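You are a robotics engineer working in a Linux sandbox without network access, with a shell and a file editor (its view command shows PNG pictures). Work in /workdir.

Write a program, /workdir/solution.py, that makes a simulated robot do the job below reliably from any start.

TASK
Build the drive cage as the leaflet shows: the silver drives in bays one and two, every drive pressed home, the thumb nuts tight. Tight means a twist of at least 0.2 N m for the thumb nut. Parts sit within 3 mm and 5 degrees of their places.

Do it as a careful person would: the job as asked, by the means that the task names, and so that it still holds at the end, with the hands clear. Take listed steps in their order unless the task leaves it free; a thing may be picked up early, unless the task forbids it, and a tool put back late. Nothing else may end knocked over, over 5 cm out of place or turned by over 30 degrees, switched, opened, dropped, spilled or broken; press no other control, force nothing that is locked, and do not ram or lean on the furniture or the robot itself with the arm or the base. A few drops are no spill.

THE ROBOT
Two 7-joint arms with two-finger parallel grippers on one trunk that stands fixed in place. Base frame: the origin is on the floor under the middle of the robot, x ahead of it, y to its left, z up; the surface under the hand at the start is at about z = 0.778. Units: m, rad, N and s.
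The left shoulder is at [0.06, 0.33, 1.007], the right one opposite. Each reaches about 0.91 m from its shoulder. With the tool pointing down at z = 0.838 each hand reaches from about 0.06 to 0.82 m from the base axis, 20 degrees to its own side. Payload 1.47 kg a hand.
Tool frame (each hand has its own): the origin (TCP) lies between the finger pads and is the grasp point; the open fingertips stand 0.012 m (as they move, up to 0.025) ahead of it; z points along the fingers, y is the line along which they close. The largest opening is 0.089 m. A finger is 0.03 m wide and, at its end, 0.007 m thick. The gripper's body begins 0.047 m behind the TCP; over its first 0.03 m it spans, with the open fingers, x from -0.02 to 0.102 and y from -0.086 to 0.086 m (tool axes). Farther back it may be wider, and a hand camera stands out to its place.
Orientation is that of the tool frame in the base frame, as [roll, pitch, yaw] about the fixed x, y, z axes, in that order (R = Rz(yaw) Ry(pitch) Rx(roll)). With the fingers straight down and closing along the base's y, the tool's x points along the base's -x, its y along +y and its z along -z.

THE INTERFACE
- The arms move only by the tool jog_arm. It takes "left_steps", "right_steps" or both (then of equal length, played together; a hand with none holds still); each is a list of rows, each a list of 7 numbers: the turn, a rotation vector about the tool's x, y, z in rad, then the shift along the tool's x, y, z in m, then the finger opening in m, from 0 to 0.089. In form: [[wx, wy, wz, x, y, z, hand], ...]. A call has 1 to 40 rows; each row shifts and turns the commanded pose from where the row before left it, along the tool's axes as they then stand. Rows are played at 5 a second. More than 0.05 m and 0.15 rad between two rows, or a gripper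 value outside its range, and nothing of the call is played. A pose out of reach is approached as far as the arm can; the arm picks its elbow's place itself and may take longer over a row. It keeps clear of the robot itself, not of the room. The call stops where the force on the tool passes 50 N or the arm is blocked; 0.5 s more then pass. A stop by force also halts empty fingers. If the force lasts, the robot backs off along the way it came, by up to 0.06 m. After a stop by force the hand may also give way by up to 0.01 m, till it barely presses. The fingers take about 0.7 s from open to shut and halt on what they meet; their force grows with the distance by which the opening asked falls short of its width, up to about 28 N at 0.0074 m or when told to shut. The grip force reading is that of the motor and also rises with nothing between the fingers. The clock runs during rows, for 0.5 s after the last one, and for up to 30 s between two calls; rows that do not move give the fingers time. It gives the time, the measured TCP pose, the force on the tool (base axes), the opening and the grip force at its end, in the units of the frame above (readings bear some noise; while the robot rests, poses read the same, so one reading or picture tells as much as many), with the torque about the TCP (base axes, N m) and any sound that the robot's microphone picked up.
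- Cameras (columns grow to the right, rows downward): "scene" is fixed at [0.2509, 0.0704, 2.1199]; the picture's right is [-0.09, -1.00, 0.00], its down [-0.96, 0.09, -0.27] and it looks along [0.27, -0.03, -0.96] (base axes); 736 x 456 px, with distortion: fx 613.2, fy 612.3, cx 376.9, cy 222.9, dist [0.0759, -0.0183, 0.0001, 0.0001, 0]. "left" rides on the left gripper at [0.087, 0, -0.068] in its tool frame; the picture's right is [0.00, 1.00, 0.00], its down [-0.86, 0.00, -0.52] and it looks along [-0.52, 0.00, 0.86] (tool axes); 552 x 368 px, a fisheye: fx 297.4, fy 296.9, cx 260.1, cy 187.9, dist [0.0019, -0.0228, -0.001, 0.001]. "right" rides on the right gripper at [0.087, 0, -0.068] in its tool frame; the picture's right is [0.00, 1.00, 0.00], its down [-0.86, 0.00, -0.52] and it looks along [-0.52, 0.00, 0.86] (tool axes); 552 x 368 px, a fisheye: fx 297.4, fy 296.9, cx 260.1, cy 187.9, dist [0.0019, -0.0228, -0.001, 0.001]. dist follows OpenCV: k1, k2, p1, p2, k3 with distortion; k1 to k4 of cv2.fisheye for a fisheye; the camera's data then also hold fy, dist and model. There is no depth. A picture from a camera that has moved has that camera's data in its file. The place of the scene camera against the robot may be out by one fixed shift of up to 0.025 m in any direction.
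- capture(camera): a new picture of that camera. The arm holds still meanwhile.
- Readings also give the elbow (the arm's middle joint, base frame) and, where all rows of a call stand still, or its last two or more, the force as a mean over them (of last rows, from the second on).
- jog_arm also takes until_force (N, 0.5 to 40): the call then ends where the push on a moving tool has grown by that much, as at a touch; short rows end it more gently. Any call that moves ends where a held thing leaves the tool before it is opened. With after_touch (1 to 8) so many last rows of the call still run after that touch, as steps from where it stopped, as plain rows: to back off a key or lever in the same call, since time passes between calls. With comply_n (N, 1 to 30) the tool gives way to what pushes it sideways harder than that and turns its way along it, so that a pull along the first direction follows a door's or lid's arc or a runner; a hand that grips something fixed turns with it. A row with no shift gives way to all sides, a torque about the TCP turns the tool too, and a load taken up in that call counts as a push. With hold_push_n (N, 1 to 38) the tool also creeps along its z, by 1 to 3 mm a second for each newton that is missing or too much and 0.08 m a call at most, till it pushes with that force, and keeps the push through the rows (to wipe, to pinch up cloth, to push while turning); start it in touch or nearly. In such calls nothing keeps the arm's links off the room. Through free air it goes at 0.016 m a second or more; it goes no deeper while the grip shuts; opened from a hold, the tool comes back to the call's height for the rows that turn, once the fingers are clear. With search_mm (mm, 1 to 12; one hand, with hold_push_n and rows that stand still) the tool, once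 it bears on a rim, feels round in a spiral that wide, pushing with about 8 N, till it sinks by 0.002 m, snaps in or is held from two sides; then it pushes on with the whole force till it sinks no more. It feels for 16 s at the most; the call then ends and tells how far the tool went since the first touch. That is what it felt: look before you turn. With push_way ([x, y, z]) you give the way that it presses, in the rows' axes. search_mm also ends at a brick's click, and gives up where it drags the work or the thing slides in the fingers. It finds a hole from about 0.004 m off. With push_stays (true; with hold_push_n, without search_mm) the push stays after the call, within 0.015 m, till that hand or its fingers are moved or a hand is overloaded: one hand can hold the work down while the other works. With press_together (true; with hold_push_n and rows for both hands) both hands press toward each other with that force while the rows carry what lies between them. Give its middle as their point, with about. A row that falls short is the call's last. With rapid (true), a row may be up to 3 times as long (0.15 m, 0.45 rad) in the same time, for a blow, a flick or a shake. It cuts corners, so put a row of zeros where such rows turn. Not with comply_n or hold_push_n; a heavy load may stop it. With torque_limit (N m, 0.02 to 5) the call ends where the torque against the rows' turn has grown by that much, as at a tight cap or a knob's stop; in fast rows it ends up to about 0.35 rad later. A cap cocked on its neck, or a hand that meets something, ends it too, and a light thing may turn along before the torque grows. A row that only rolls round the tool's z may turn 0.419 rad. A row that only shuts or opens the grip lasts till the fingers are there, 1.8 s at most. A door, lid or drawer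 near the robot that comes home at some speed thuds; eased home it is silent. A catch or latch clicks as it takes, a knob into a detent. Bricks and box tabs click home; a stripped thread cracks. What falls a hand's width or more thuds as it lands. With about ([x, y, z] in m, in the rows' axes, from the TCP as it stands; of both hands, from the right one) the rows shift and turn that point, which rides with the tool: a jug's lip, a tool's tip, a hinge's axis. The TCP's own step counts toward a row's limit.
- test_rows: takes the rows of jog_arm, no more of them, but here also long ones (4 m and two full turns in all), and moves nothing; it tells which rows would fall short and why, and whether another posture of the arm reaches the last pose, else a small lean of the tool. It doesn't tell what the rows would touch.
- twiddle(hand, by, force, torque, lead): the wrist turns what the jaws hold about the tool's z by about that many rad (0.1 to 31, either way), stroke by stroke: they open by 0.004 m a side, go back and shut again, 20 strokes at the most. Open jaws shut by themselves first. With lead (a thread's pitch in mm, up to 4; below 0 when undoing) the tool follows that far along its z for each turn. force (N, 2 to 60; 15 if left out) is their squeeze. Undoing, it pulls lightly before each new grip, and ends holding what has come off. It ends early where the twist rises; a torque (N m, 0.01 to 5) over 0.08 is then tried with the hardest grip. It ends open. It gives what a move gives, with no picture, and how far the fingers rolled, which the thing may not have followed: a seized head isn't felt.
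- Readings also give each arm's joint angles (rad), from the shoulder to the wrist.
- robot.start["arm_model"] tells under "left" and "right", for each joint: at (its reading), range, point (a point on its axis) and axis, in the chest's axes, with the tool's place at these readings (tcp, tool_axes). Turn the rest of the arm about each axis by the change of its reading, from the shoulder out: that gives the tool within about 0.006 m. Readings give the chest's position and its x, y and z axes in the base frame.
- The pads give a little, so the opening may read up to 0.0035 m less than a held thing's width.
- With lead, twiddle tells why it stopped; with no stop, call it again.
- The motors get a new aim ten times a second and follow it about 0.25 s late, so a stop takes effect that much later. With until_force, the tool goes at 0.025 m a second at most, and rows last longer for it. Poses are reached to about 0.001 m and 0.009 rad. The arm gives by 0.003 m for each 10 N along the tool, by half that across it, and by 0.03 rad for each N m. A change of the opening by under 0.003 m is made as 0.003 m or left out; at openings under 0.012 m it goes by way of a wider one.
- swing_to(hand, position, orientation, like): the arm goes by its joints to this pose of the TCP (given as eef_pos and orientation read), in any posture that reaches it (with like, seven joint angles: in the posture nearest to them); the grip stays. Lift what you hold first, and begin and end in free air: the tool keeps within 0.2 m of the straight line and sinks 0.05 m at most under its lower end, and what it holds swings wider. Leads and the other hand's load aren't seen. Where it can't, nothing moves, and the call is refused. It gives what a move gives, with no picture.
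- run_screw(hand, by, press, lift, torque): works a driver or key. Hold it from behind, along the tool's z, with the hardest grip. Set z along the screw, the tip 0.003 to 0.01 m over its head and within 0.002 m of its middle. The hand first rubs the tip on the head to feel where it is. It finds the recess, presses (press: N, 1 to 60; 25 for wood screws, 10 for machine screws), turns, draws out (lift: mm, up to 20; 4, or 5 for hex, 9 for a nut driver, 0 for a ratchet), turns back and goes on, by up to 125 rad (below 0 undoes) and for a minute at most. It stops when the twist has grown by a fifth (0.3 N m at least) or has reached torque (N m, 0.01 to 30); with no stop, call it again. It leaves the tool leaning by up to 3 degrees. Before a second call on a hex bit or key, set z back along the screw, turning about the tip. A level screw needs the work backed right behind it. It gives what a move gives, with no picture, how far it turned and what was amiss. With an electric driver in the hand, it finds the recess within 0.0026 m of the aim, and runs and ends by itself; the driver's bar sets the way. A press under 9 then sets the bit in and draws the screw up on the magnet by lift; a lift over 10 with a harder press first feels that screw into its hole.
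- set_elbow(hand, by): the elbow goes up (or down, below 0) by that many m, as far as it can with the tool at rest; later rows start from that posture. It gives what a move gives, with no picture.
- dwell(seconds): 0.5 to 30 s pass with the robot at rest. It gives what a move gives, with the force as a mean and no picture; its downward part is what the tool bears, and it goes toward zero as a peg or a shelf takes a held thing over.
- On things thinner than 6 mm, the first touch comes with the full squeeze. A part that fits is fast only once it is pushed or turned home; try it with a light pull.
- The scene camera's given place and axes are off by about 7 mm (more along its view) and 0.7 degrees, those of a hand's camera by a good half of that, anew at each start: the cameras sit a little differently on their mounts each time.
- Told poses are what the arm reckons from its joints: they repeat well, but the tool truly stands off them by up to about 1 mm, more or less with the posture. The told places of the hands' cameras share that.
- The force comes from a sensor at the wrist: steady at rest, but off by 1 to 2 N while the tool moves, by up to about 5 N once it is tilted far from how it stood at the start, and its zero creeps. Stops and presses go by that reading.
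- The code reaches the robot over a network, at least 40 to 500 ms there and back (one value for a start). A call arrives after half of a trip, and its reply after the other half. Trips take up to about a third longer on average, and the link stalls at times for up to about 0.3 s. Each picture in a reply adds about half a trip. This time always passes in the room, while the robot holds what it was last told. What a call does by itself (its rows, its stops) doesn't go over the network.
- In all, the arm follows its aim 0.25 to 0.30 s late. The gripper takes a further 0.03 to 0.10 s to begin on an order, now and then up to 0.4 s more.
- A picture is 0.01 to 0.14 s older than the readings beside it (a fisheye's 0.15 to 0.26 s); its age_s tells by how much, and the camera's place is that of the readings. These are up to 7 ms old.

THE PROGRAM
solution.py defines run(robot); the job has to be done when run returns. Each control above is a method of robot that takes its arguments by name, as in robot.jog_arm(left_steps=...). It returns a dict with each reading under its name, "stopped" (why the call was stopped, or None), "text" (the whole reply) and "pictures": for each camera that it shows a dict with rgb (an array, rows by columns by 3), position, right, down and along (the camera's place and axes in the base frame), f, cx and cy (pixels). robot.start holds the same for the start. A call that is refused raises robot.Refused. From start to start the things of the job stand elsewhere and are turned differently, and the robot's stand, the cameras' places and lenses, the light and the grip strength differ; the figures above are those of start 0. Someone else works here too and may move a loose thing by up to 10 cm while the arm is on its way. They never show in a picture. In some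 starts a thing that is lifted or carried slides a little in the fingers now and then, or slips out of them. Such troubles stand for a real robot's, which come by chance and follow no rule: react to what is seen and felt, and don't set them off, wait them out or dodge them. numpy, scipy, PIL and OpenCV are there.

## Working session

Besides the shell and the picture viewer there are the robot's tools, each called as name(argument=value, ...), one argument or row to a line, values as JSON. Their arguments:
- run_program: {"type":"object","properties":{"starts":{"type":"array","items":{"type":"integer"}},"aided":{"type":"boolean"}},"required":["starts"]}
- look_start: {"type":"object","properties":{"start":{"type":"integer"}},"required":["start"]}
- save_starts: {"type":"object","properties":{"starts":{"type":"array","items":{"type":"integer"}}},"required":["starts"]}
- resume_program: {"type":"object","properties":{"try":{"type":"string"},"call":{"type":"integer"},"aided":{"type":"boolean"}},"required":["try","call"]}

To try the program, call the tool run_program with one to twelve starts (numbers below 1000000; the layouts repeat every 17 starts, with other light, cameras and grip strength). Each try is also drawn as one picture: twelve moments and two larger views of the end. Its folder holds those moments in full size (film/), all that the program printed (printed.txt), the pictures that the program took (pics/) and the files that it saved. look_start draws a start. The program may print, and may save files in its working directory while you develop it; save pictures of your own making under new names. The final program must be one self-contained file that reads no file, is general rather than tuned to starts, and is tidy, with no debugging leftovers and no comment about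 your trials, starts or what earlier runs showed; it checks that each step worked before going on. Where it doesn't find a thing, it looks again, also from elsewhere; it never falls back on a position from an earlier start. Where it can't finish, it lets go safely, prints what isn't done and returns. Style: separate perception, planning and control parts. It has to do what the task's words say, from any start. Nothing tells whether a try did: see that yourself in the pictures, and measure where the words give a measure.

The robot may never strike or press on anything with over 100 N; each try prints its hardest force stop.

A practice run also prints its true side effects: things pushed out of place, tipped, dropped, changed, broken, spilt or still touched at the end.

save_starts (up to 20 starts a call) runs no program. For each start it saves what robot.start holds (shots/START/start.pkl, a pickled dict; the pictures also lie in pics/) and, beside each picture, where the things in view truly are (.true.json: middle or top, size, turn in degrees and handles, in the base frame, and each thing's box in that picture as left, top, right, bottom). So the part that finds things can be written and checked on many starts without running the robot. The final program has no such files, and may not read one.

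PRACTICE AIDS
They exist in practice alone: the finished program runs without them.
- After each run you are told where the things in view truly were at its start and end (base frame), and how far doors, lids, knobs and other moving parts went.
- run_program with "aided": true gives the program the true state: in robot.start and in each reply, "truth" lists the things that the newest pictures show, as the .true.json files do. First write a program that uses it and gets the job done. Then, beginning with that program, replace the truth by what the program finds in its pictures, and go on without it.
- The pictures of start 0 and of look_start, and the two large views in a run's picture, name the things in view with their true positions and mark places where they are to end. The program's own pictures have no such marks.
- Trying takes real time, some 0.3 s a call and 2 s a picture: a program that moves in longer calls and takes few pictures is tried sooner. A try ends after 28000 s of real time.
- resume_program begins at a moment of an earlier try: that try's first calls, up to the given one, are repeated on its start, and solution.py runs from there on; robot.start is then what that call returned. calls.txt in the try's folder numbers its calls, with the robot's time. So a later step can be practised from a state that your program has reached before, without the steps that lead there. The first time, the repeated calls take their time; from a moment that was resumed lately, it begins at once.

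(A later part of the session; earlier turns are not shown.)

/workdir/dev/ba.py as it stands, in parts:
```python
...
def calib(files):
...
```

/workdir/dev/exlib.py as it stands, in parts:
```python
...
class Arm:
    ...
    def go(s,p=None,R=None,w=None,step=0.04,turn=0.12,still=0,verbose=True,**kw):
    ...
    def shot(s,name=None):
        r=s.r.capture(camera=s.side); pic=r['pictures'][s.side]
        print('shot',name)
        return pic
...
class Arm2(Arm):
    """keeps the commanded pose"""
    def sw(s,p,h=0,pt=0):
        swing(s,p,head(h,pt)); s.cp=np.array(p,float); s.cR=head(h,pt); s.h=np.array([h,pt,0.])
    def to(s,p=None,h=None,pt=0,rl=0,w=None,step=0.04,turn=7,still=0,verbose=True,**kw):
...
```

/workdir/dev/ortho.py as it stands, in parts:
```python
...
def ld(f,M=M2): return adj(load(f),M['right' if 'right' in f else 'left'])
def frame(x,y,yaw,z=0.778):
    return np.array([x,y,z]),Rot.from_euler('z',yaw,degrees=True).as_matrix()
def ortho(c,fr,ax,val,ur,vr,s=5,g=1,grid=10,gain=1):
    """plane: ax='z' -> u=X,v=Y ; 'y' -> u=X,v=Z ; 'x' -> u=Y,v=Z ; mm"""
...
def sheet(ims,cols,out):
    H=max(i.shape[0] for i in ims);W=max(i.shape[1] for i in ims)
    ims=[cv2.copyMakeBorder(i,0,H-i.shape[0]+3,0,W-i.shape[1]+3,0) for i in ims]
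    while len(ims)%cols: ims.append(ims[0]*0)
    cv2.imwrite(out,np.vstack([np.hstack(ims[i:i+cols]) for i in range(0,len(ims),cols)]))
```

View /workdir/pics/a.png

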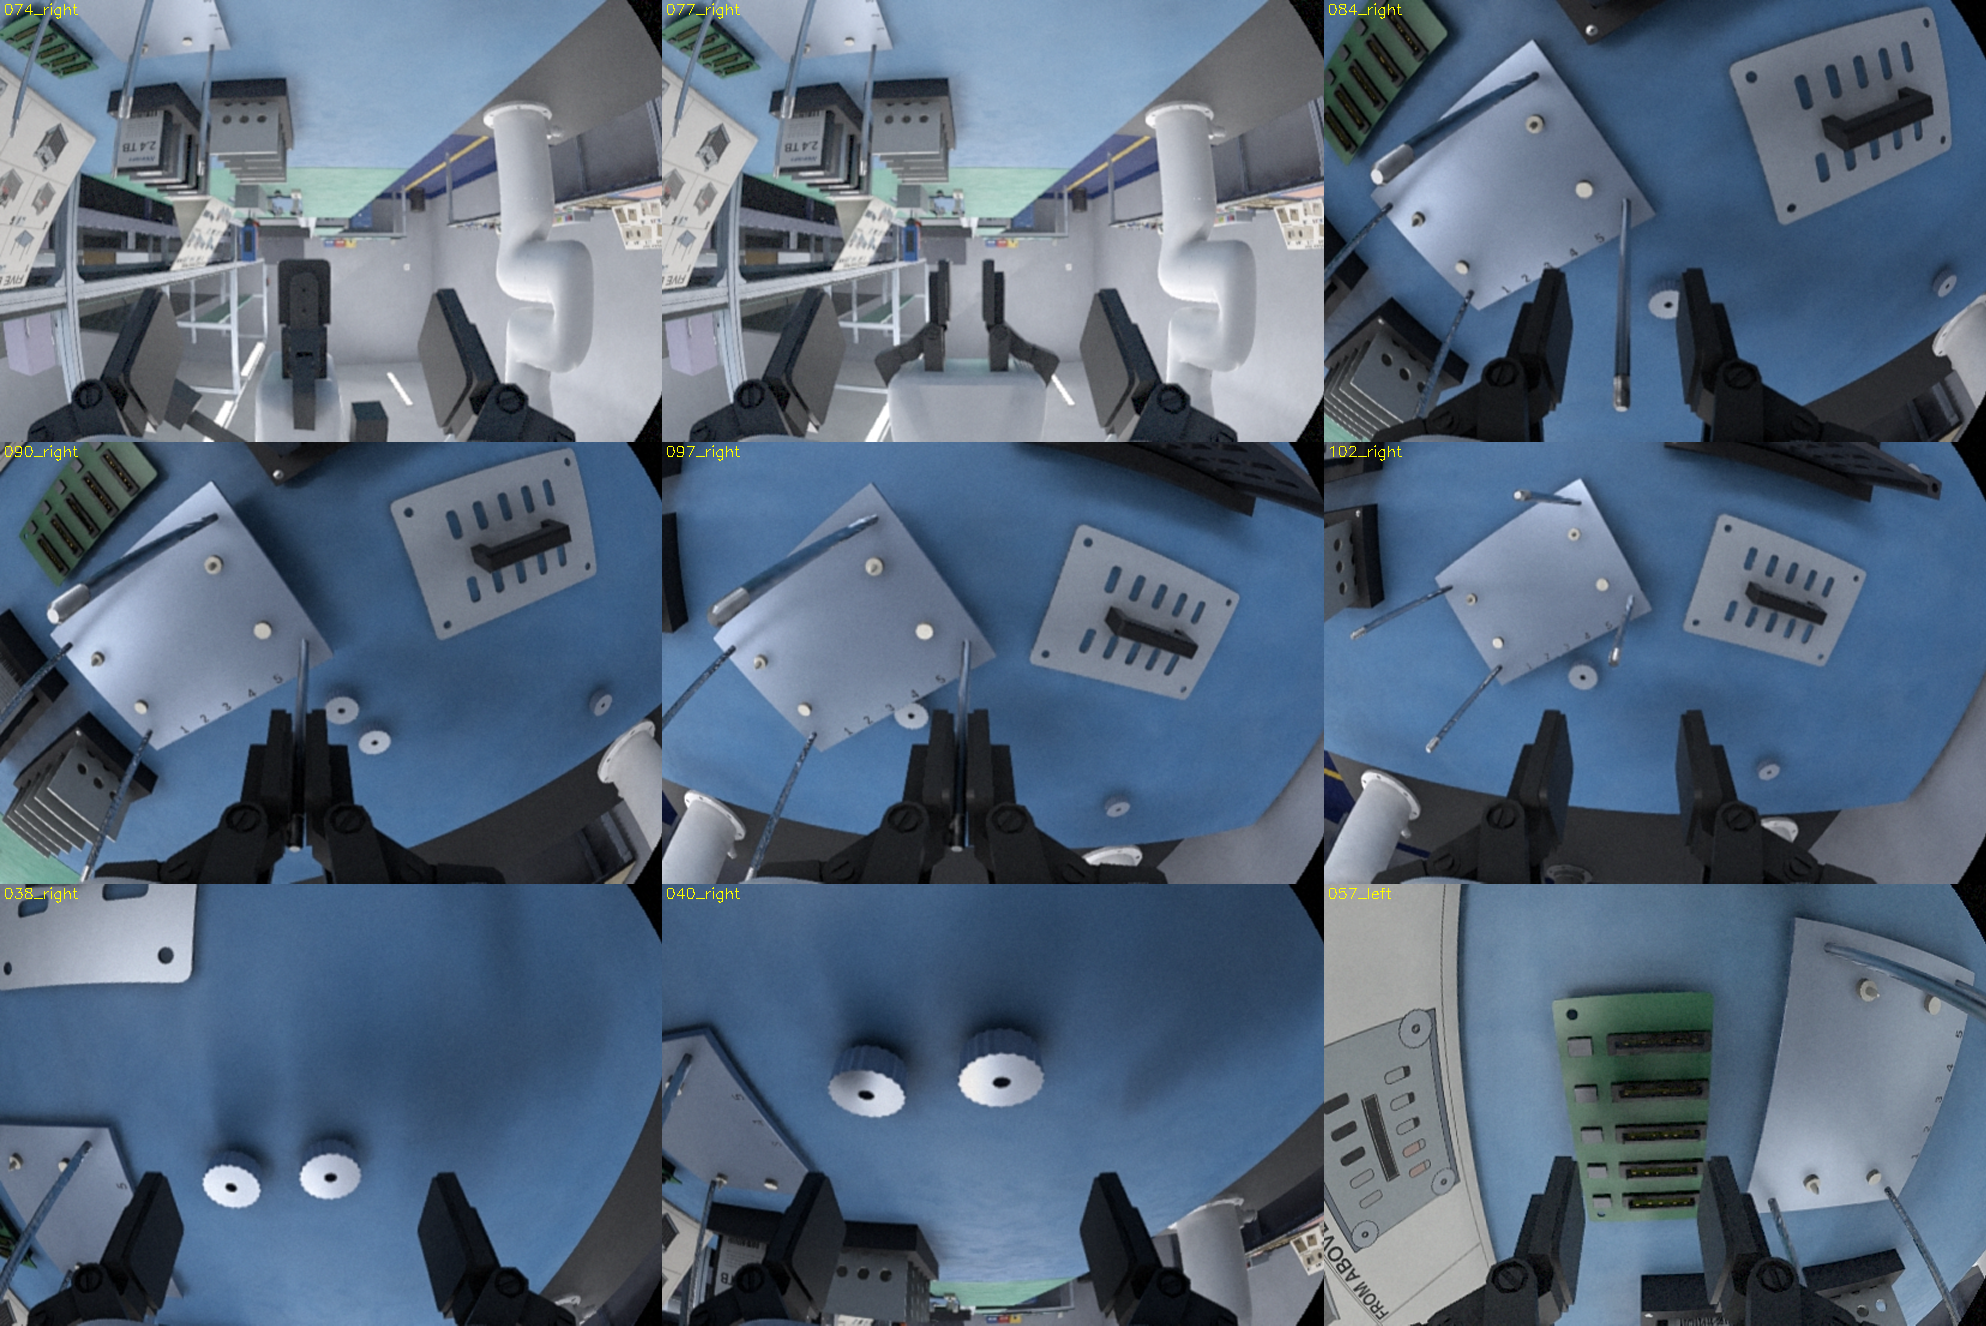

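View /workdir/pics/b.png

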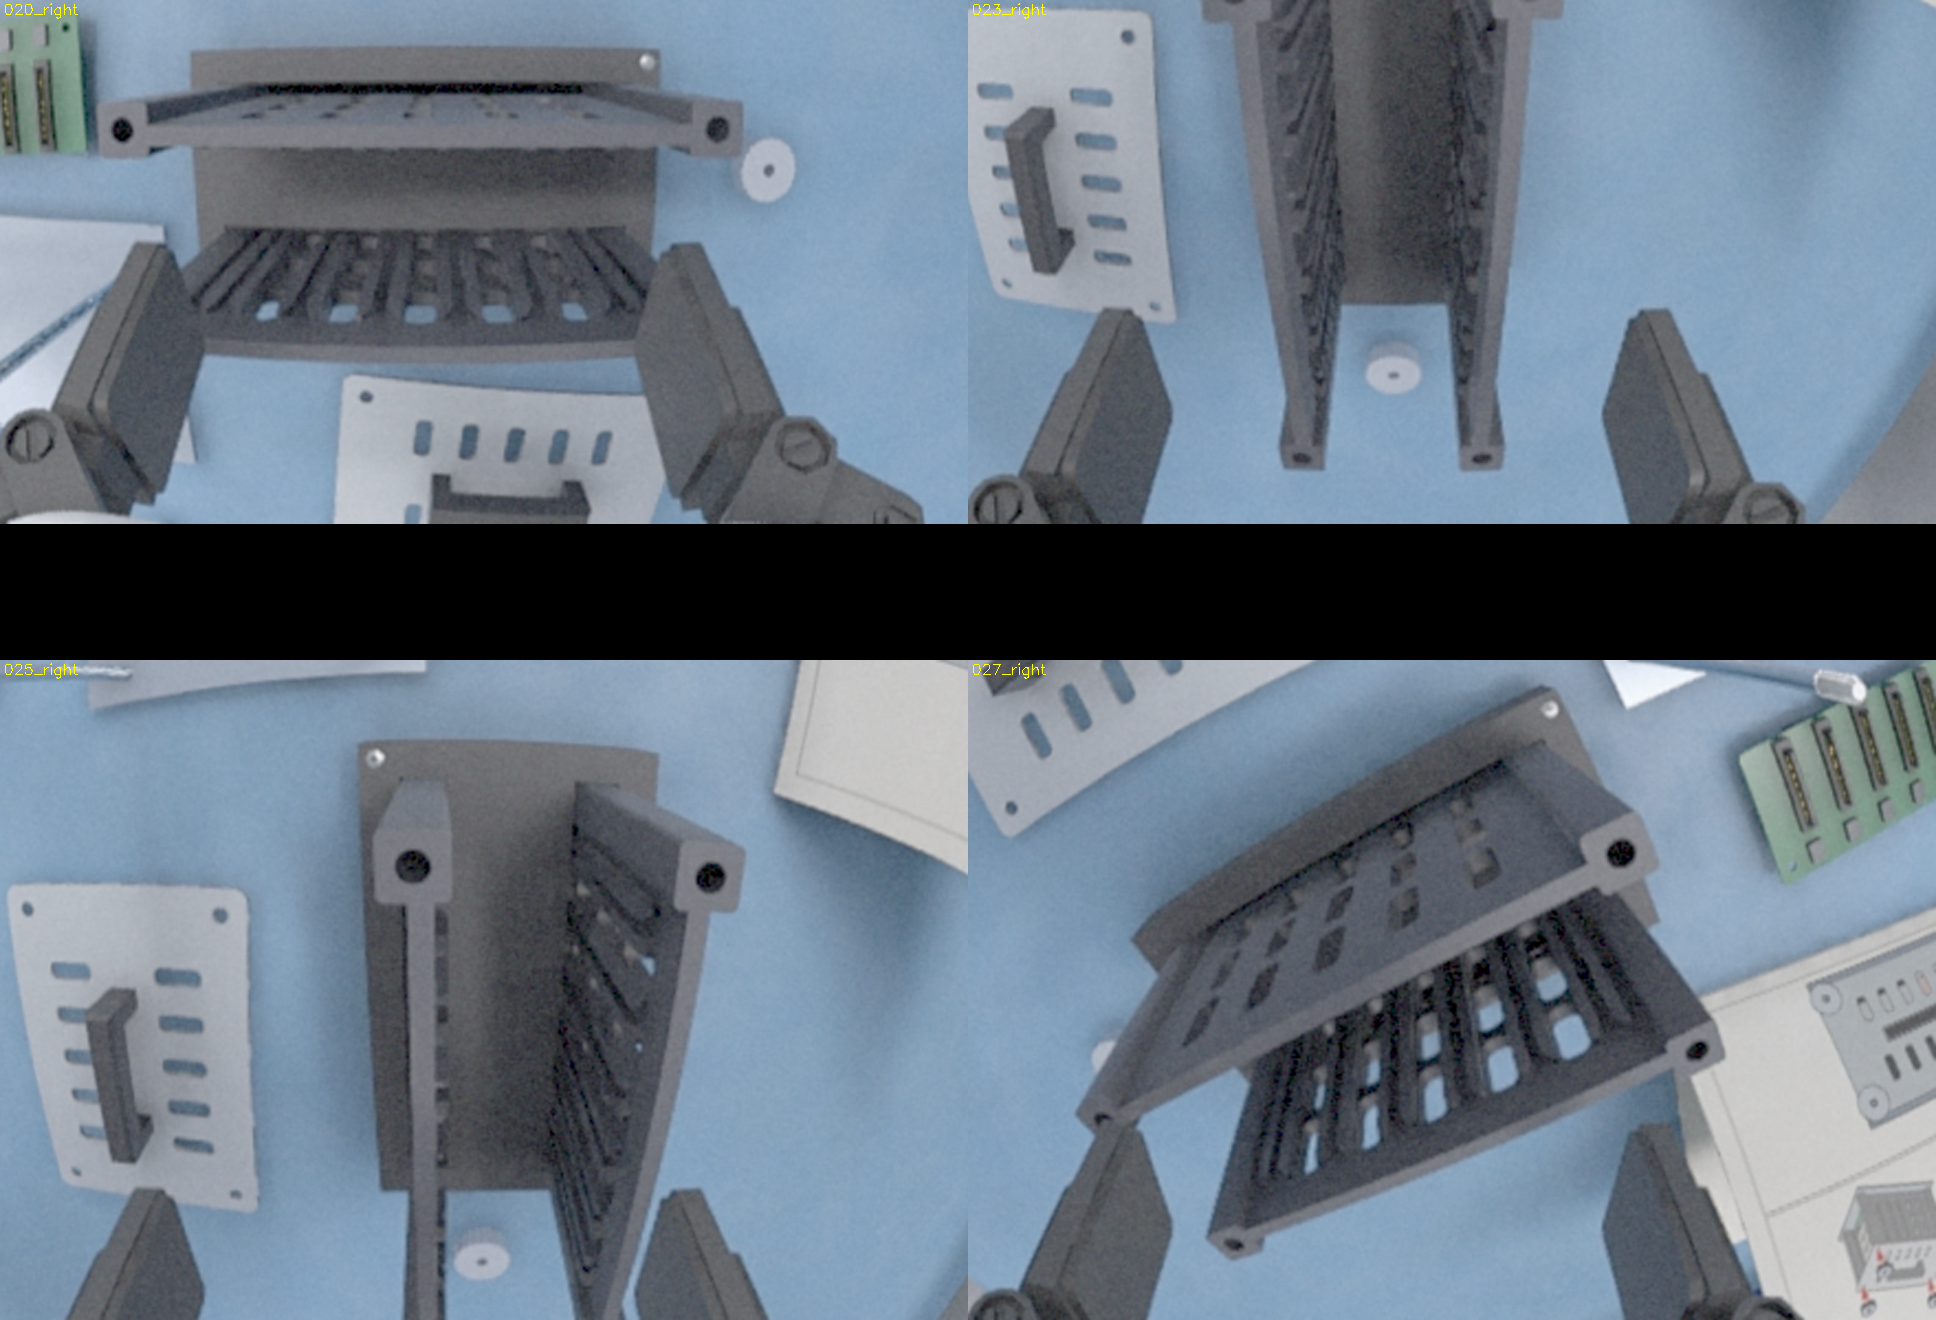

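```bash
cd /workdir; python3 - <<'EOF'
import sys; sys.path.insert(0,'/workdir/dev')
from ortho import *
D='runs/006_start2/pics/'
M={}
for side in ('right','left'):
    fs=[f for f in sorted(glob.glob(D+f'*_{side}.png')) if int(f.split('/')[-1][:3])<72]
    M[side]=calib(fs)
pickle.dump(M,open('dev/mount2.pkl','wb'))
L=lambda f: ld(D+f+'.png',M)
w=frame(0.604,-0.145,-90); w2=frame(0.656,-0.145,90); bp=frame(0.662,0.052,-87)
sheet([ortho(L('025_right'),w,'z',114,(-80,80),(-14,14),s=12,g=0.45,grid=5),ortho(L('020_right'),w2,'z',114,(-80,80),(-14,14),s=12,g=0.45,grid=5),
   ortho(L('018_right'),w,'y',0,(-80,80),(20,120),s=12,g=0.45,grid=5)],1,'pics/a.png')
sheet([ortho(L('057_left'),bp,'z',12,(-65,65),(-35,35),s=7,g=0.6,grid=5),ortho(L('057_left'),bp,'z',20,(-65,65),(-35,35),s=7,g=0.6,grid=5),
ortho(L('050_left'),bp,'z',12,(-65,65),(-35,35),s=7,g=0.6,grid=5),ortho(L('010_right'),bp,'z',12,(-65,65),(-35,35),s=7,g=0.6,grid=5),
ortho(L('065_left'),frame(0.615,0.295,-90),'z',104,(-65,65),(-42,42),s=7,g=0.6,grid=5),ortho(L('067_left'),frame(0.49,0.295,-90),'z',84,(-65,65),(-42,42),s=7,g=0.6,grid=5)],2,'pics/b.png')
EOF
```

```text
2713 664 rms 0.5499380386309187 x [ 4.4123 -0.1625 -6.697  -0.069   6.3558  1.1206] sd [0.116  0.2291 0.3199 0.4985 0.3884 0.409 ]
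1750 534 rms 0.4580265269258032 x [-0.8755 -1.2463  4.5937 -6.9336 -5.0158 -0.1838] sd [0.1379 0.3029 0.5514 0.6095 0.4148 0.4939]
```

View /workdir/pics/a.png

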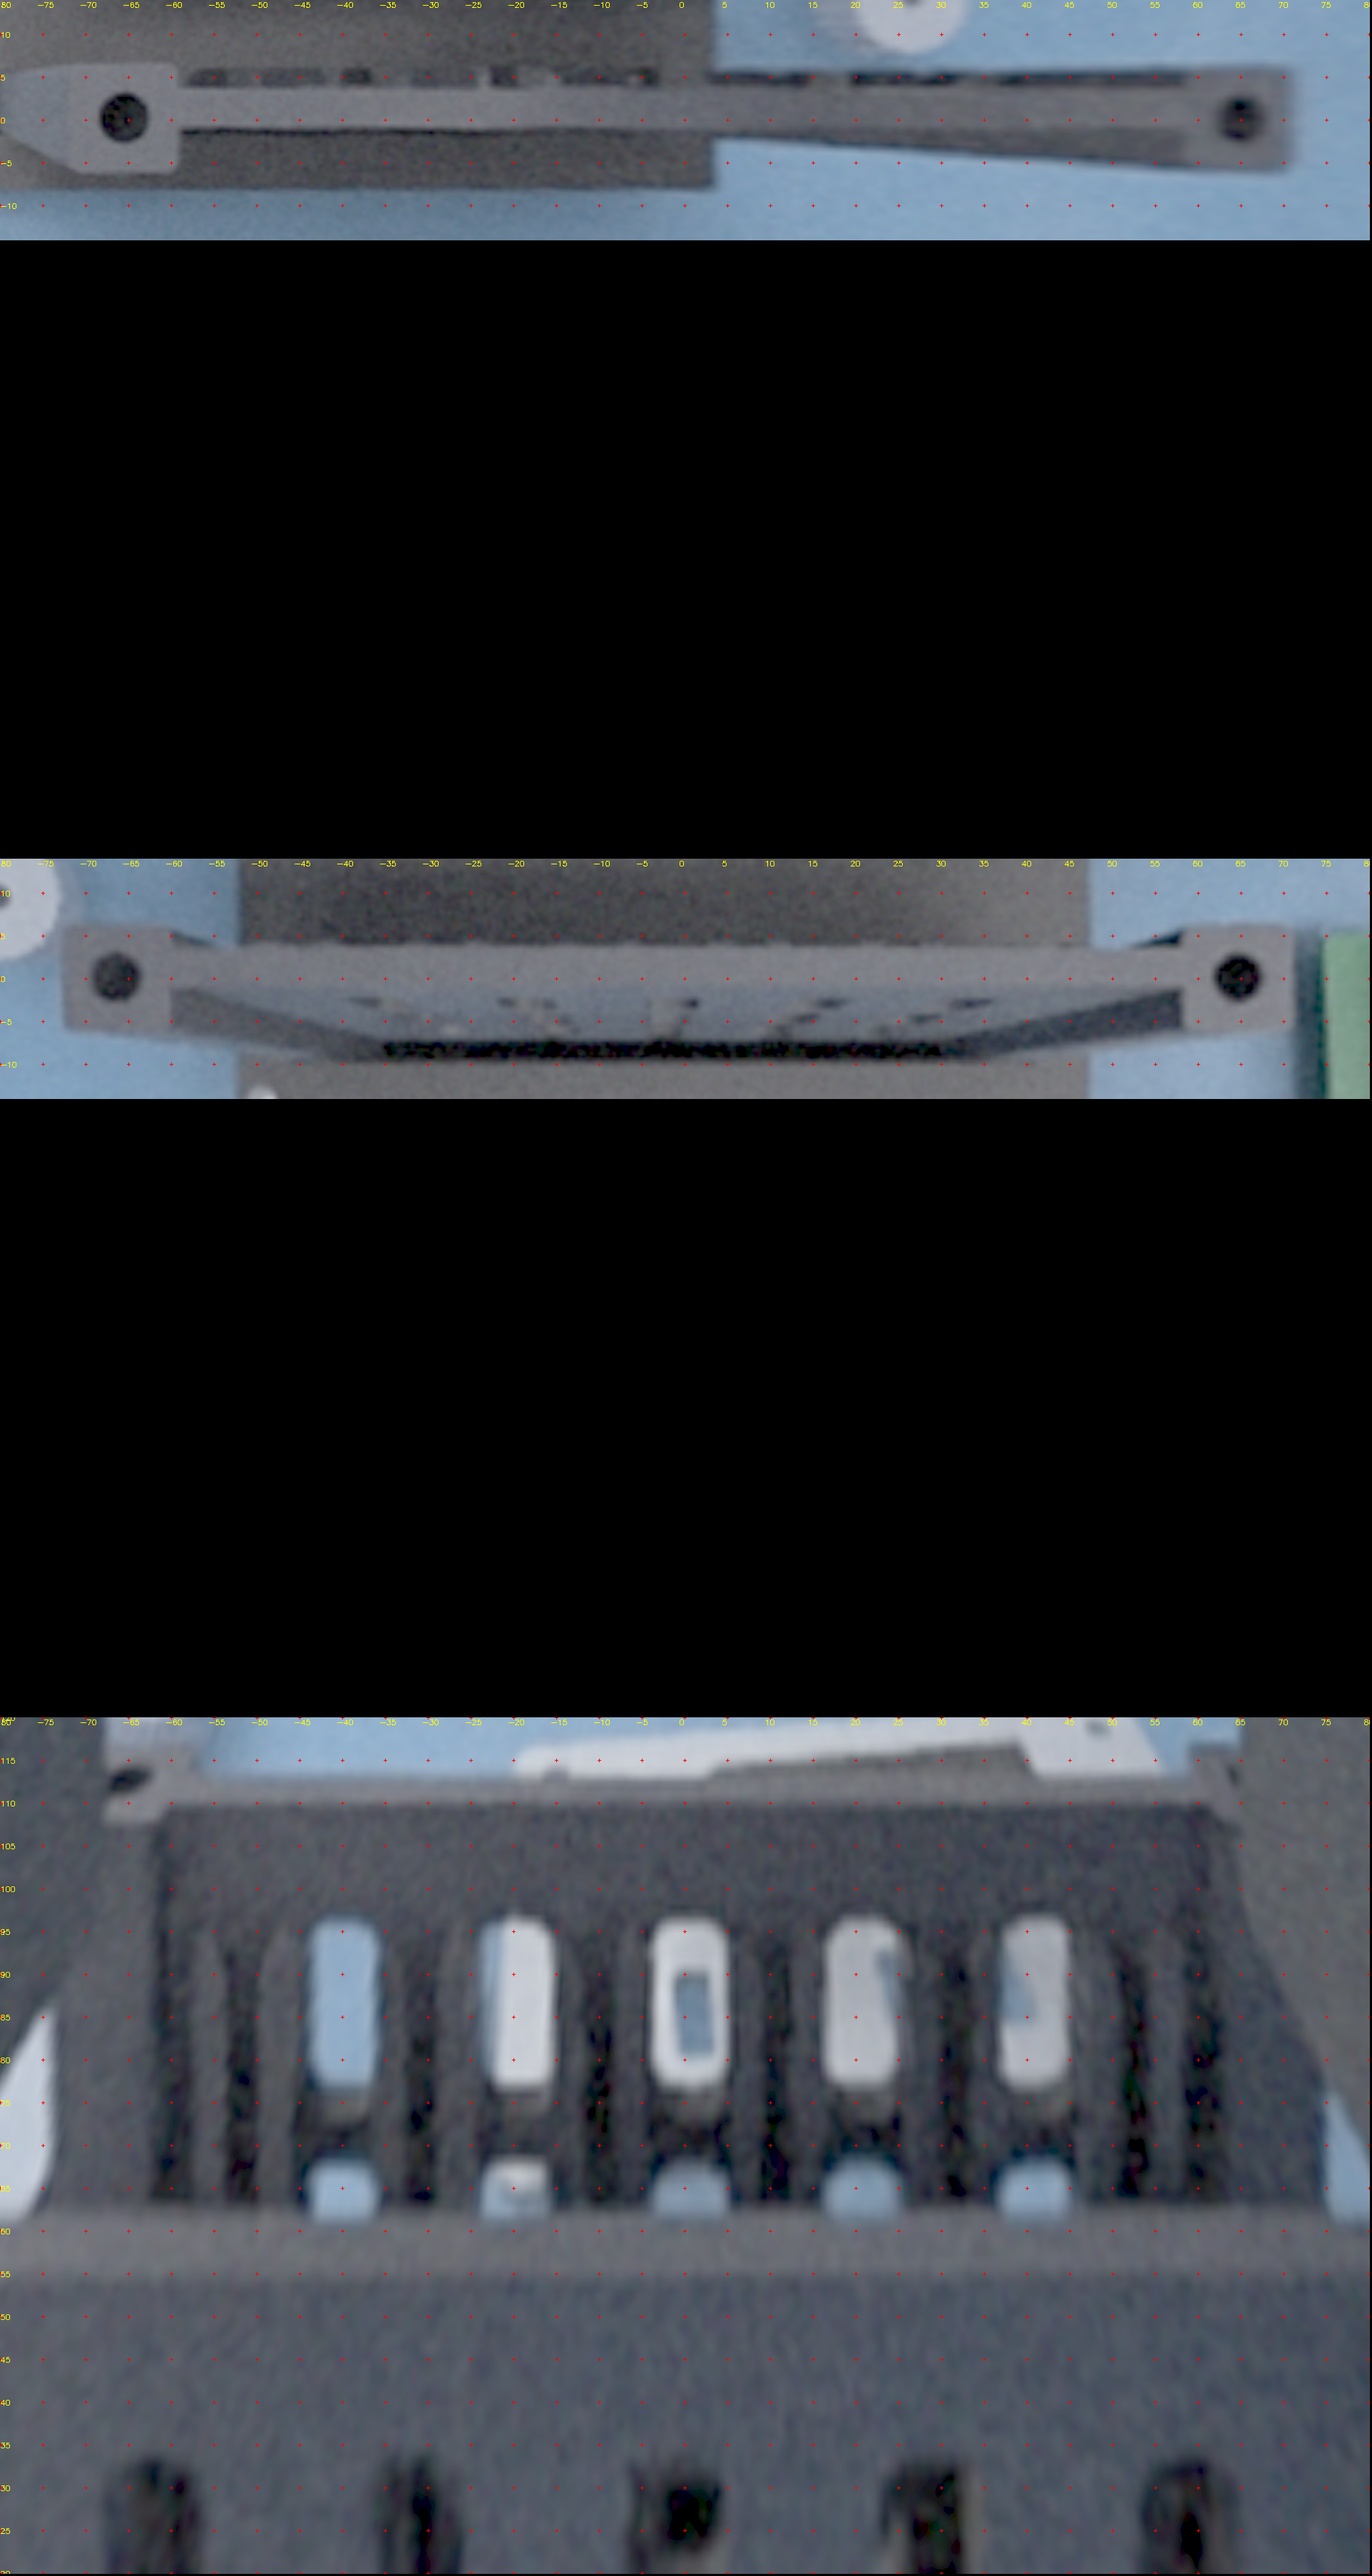

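View /workdir/pics/b.png

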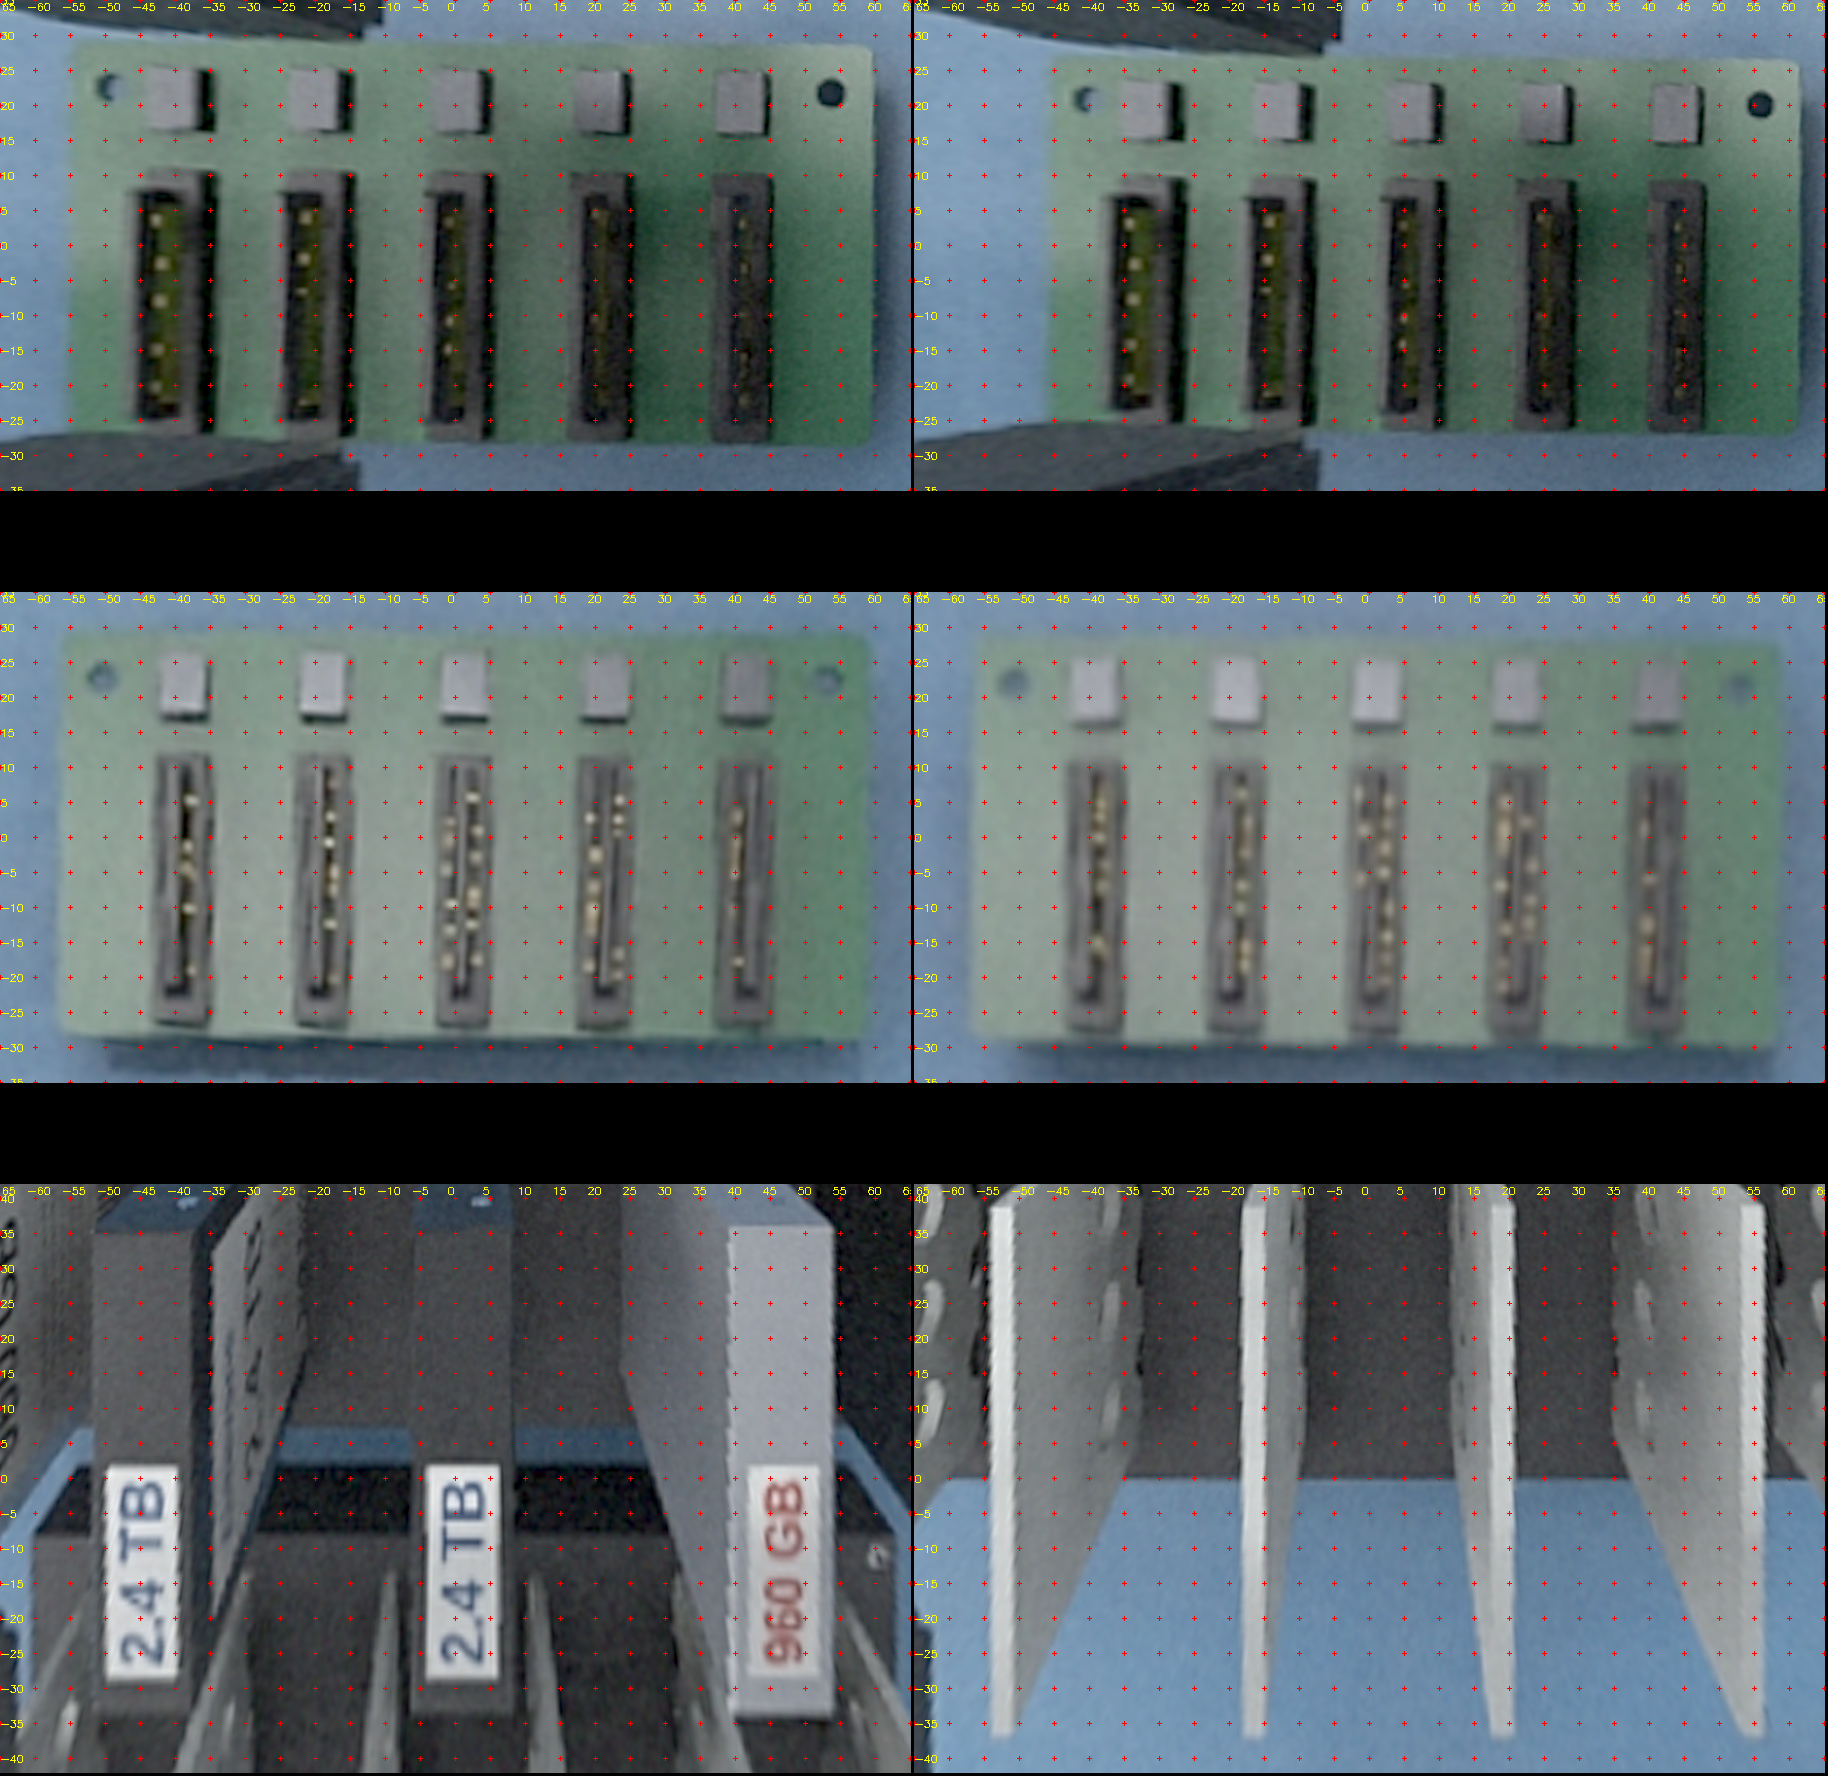

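```bash
cd /workdir
cat dev/exlib.py > solution.py; cat >> solution.py <<'EOF'
def run(robot):
    L=Arm2(robot,'left'); A=Arm2(robot,'right')
    def see(a,p,h,pt=0,rl=0,w=None,name=''):
        a.to(p,h,pt,rl,w=w,still=3); a.shot(name)
    L.go(L.p*[1,1,0]+[0,0,1.13]); A.go(A.p*[1,1,0]+[0,0,1.13])
    L.sw([0.40,0.38,1.10]); A.sw([0.45,-0.1,1.10])
    see(A,[0.45,-0.02,1.08],0,w=0.0)
    see(A,[0.64,-0.05,1.06],0,30)
    see(A,[0.66,-0.35,1.06],0,30)
    see(A,[0.46,-0.35,1.08],0)
    see(A,[0.50,-0.2,1.02],90)
    see(A,[0.50,-0.2,1.02],-90)
    A.to([0.4,-0.33,1.1],0)
    see(L,[0.66,0.33,1.06],0,30,w=0.0)
    see(L,[0.64,0.08,1.06],0,30)
    see(L,[0.45,0.15,1.08],0)
    see(L,[0.52,0.22,1.02],90)
    see(L,[0.52,0.22,1.02],-90)
EOF
```

```text
(no output)
```

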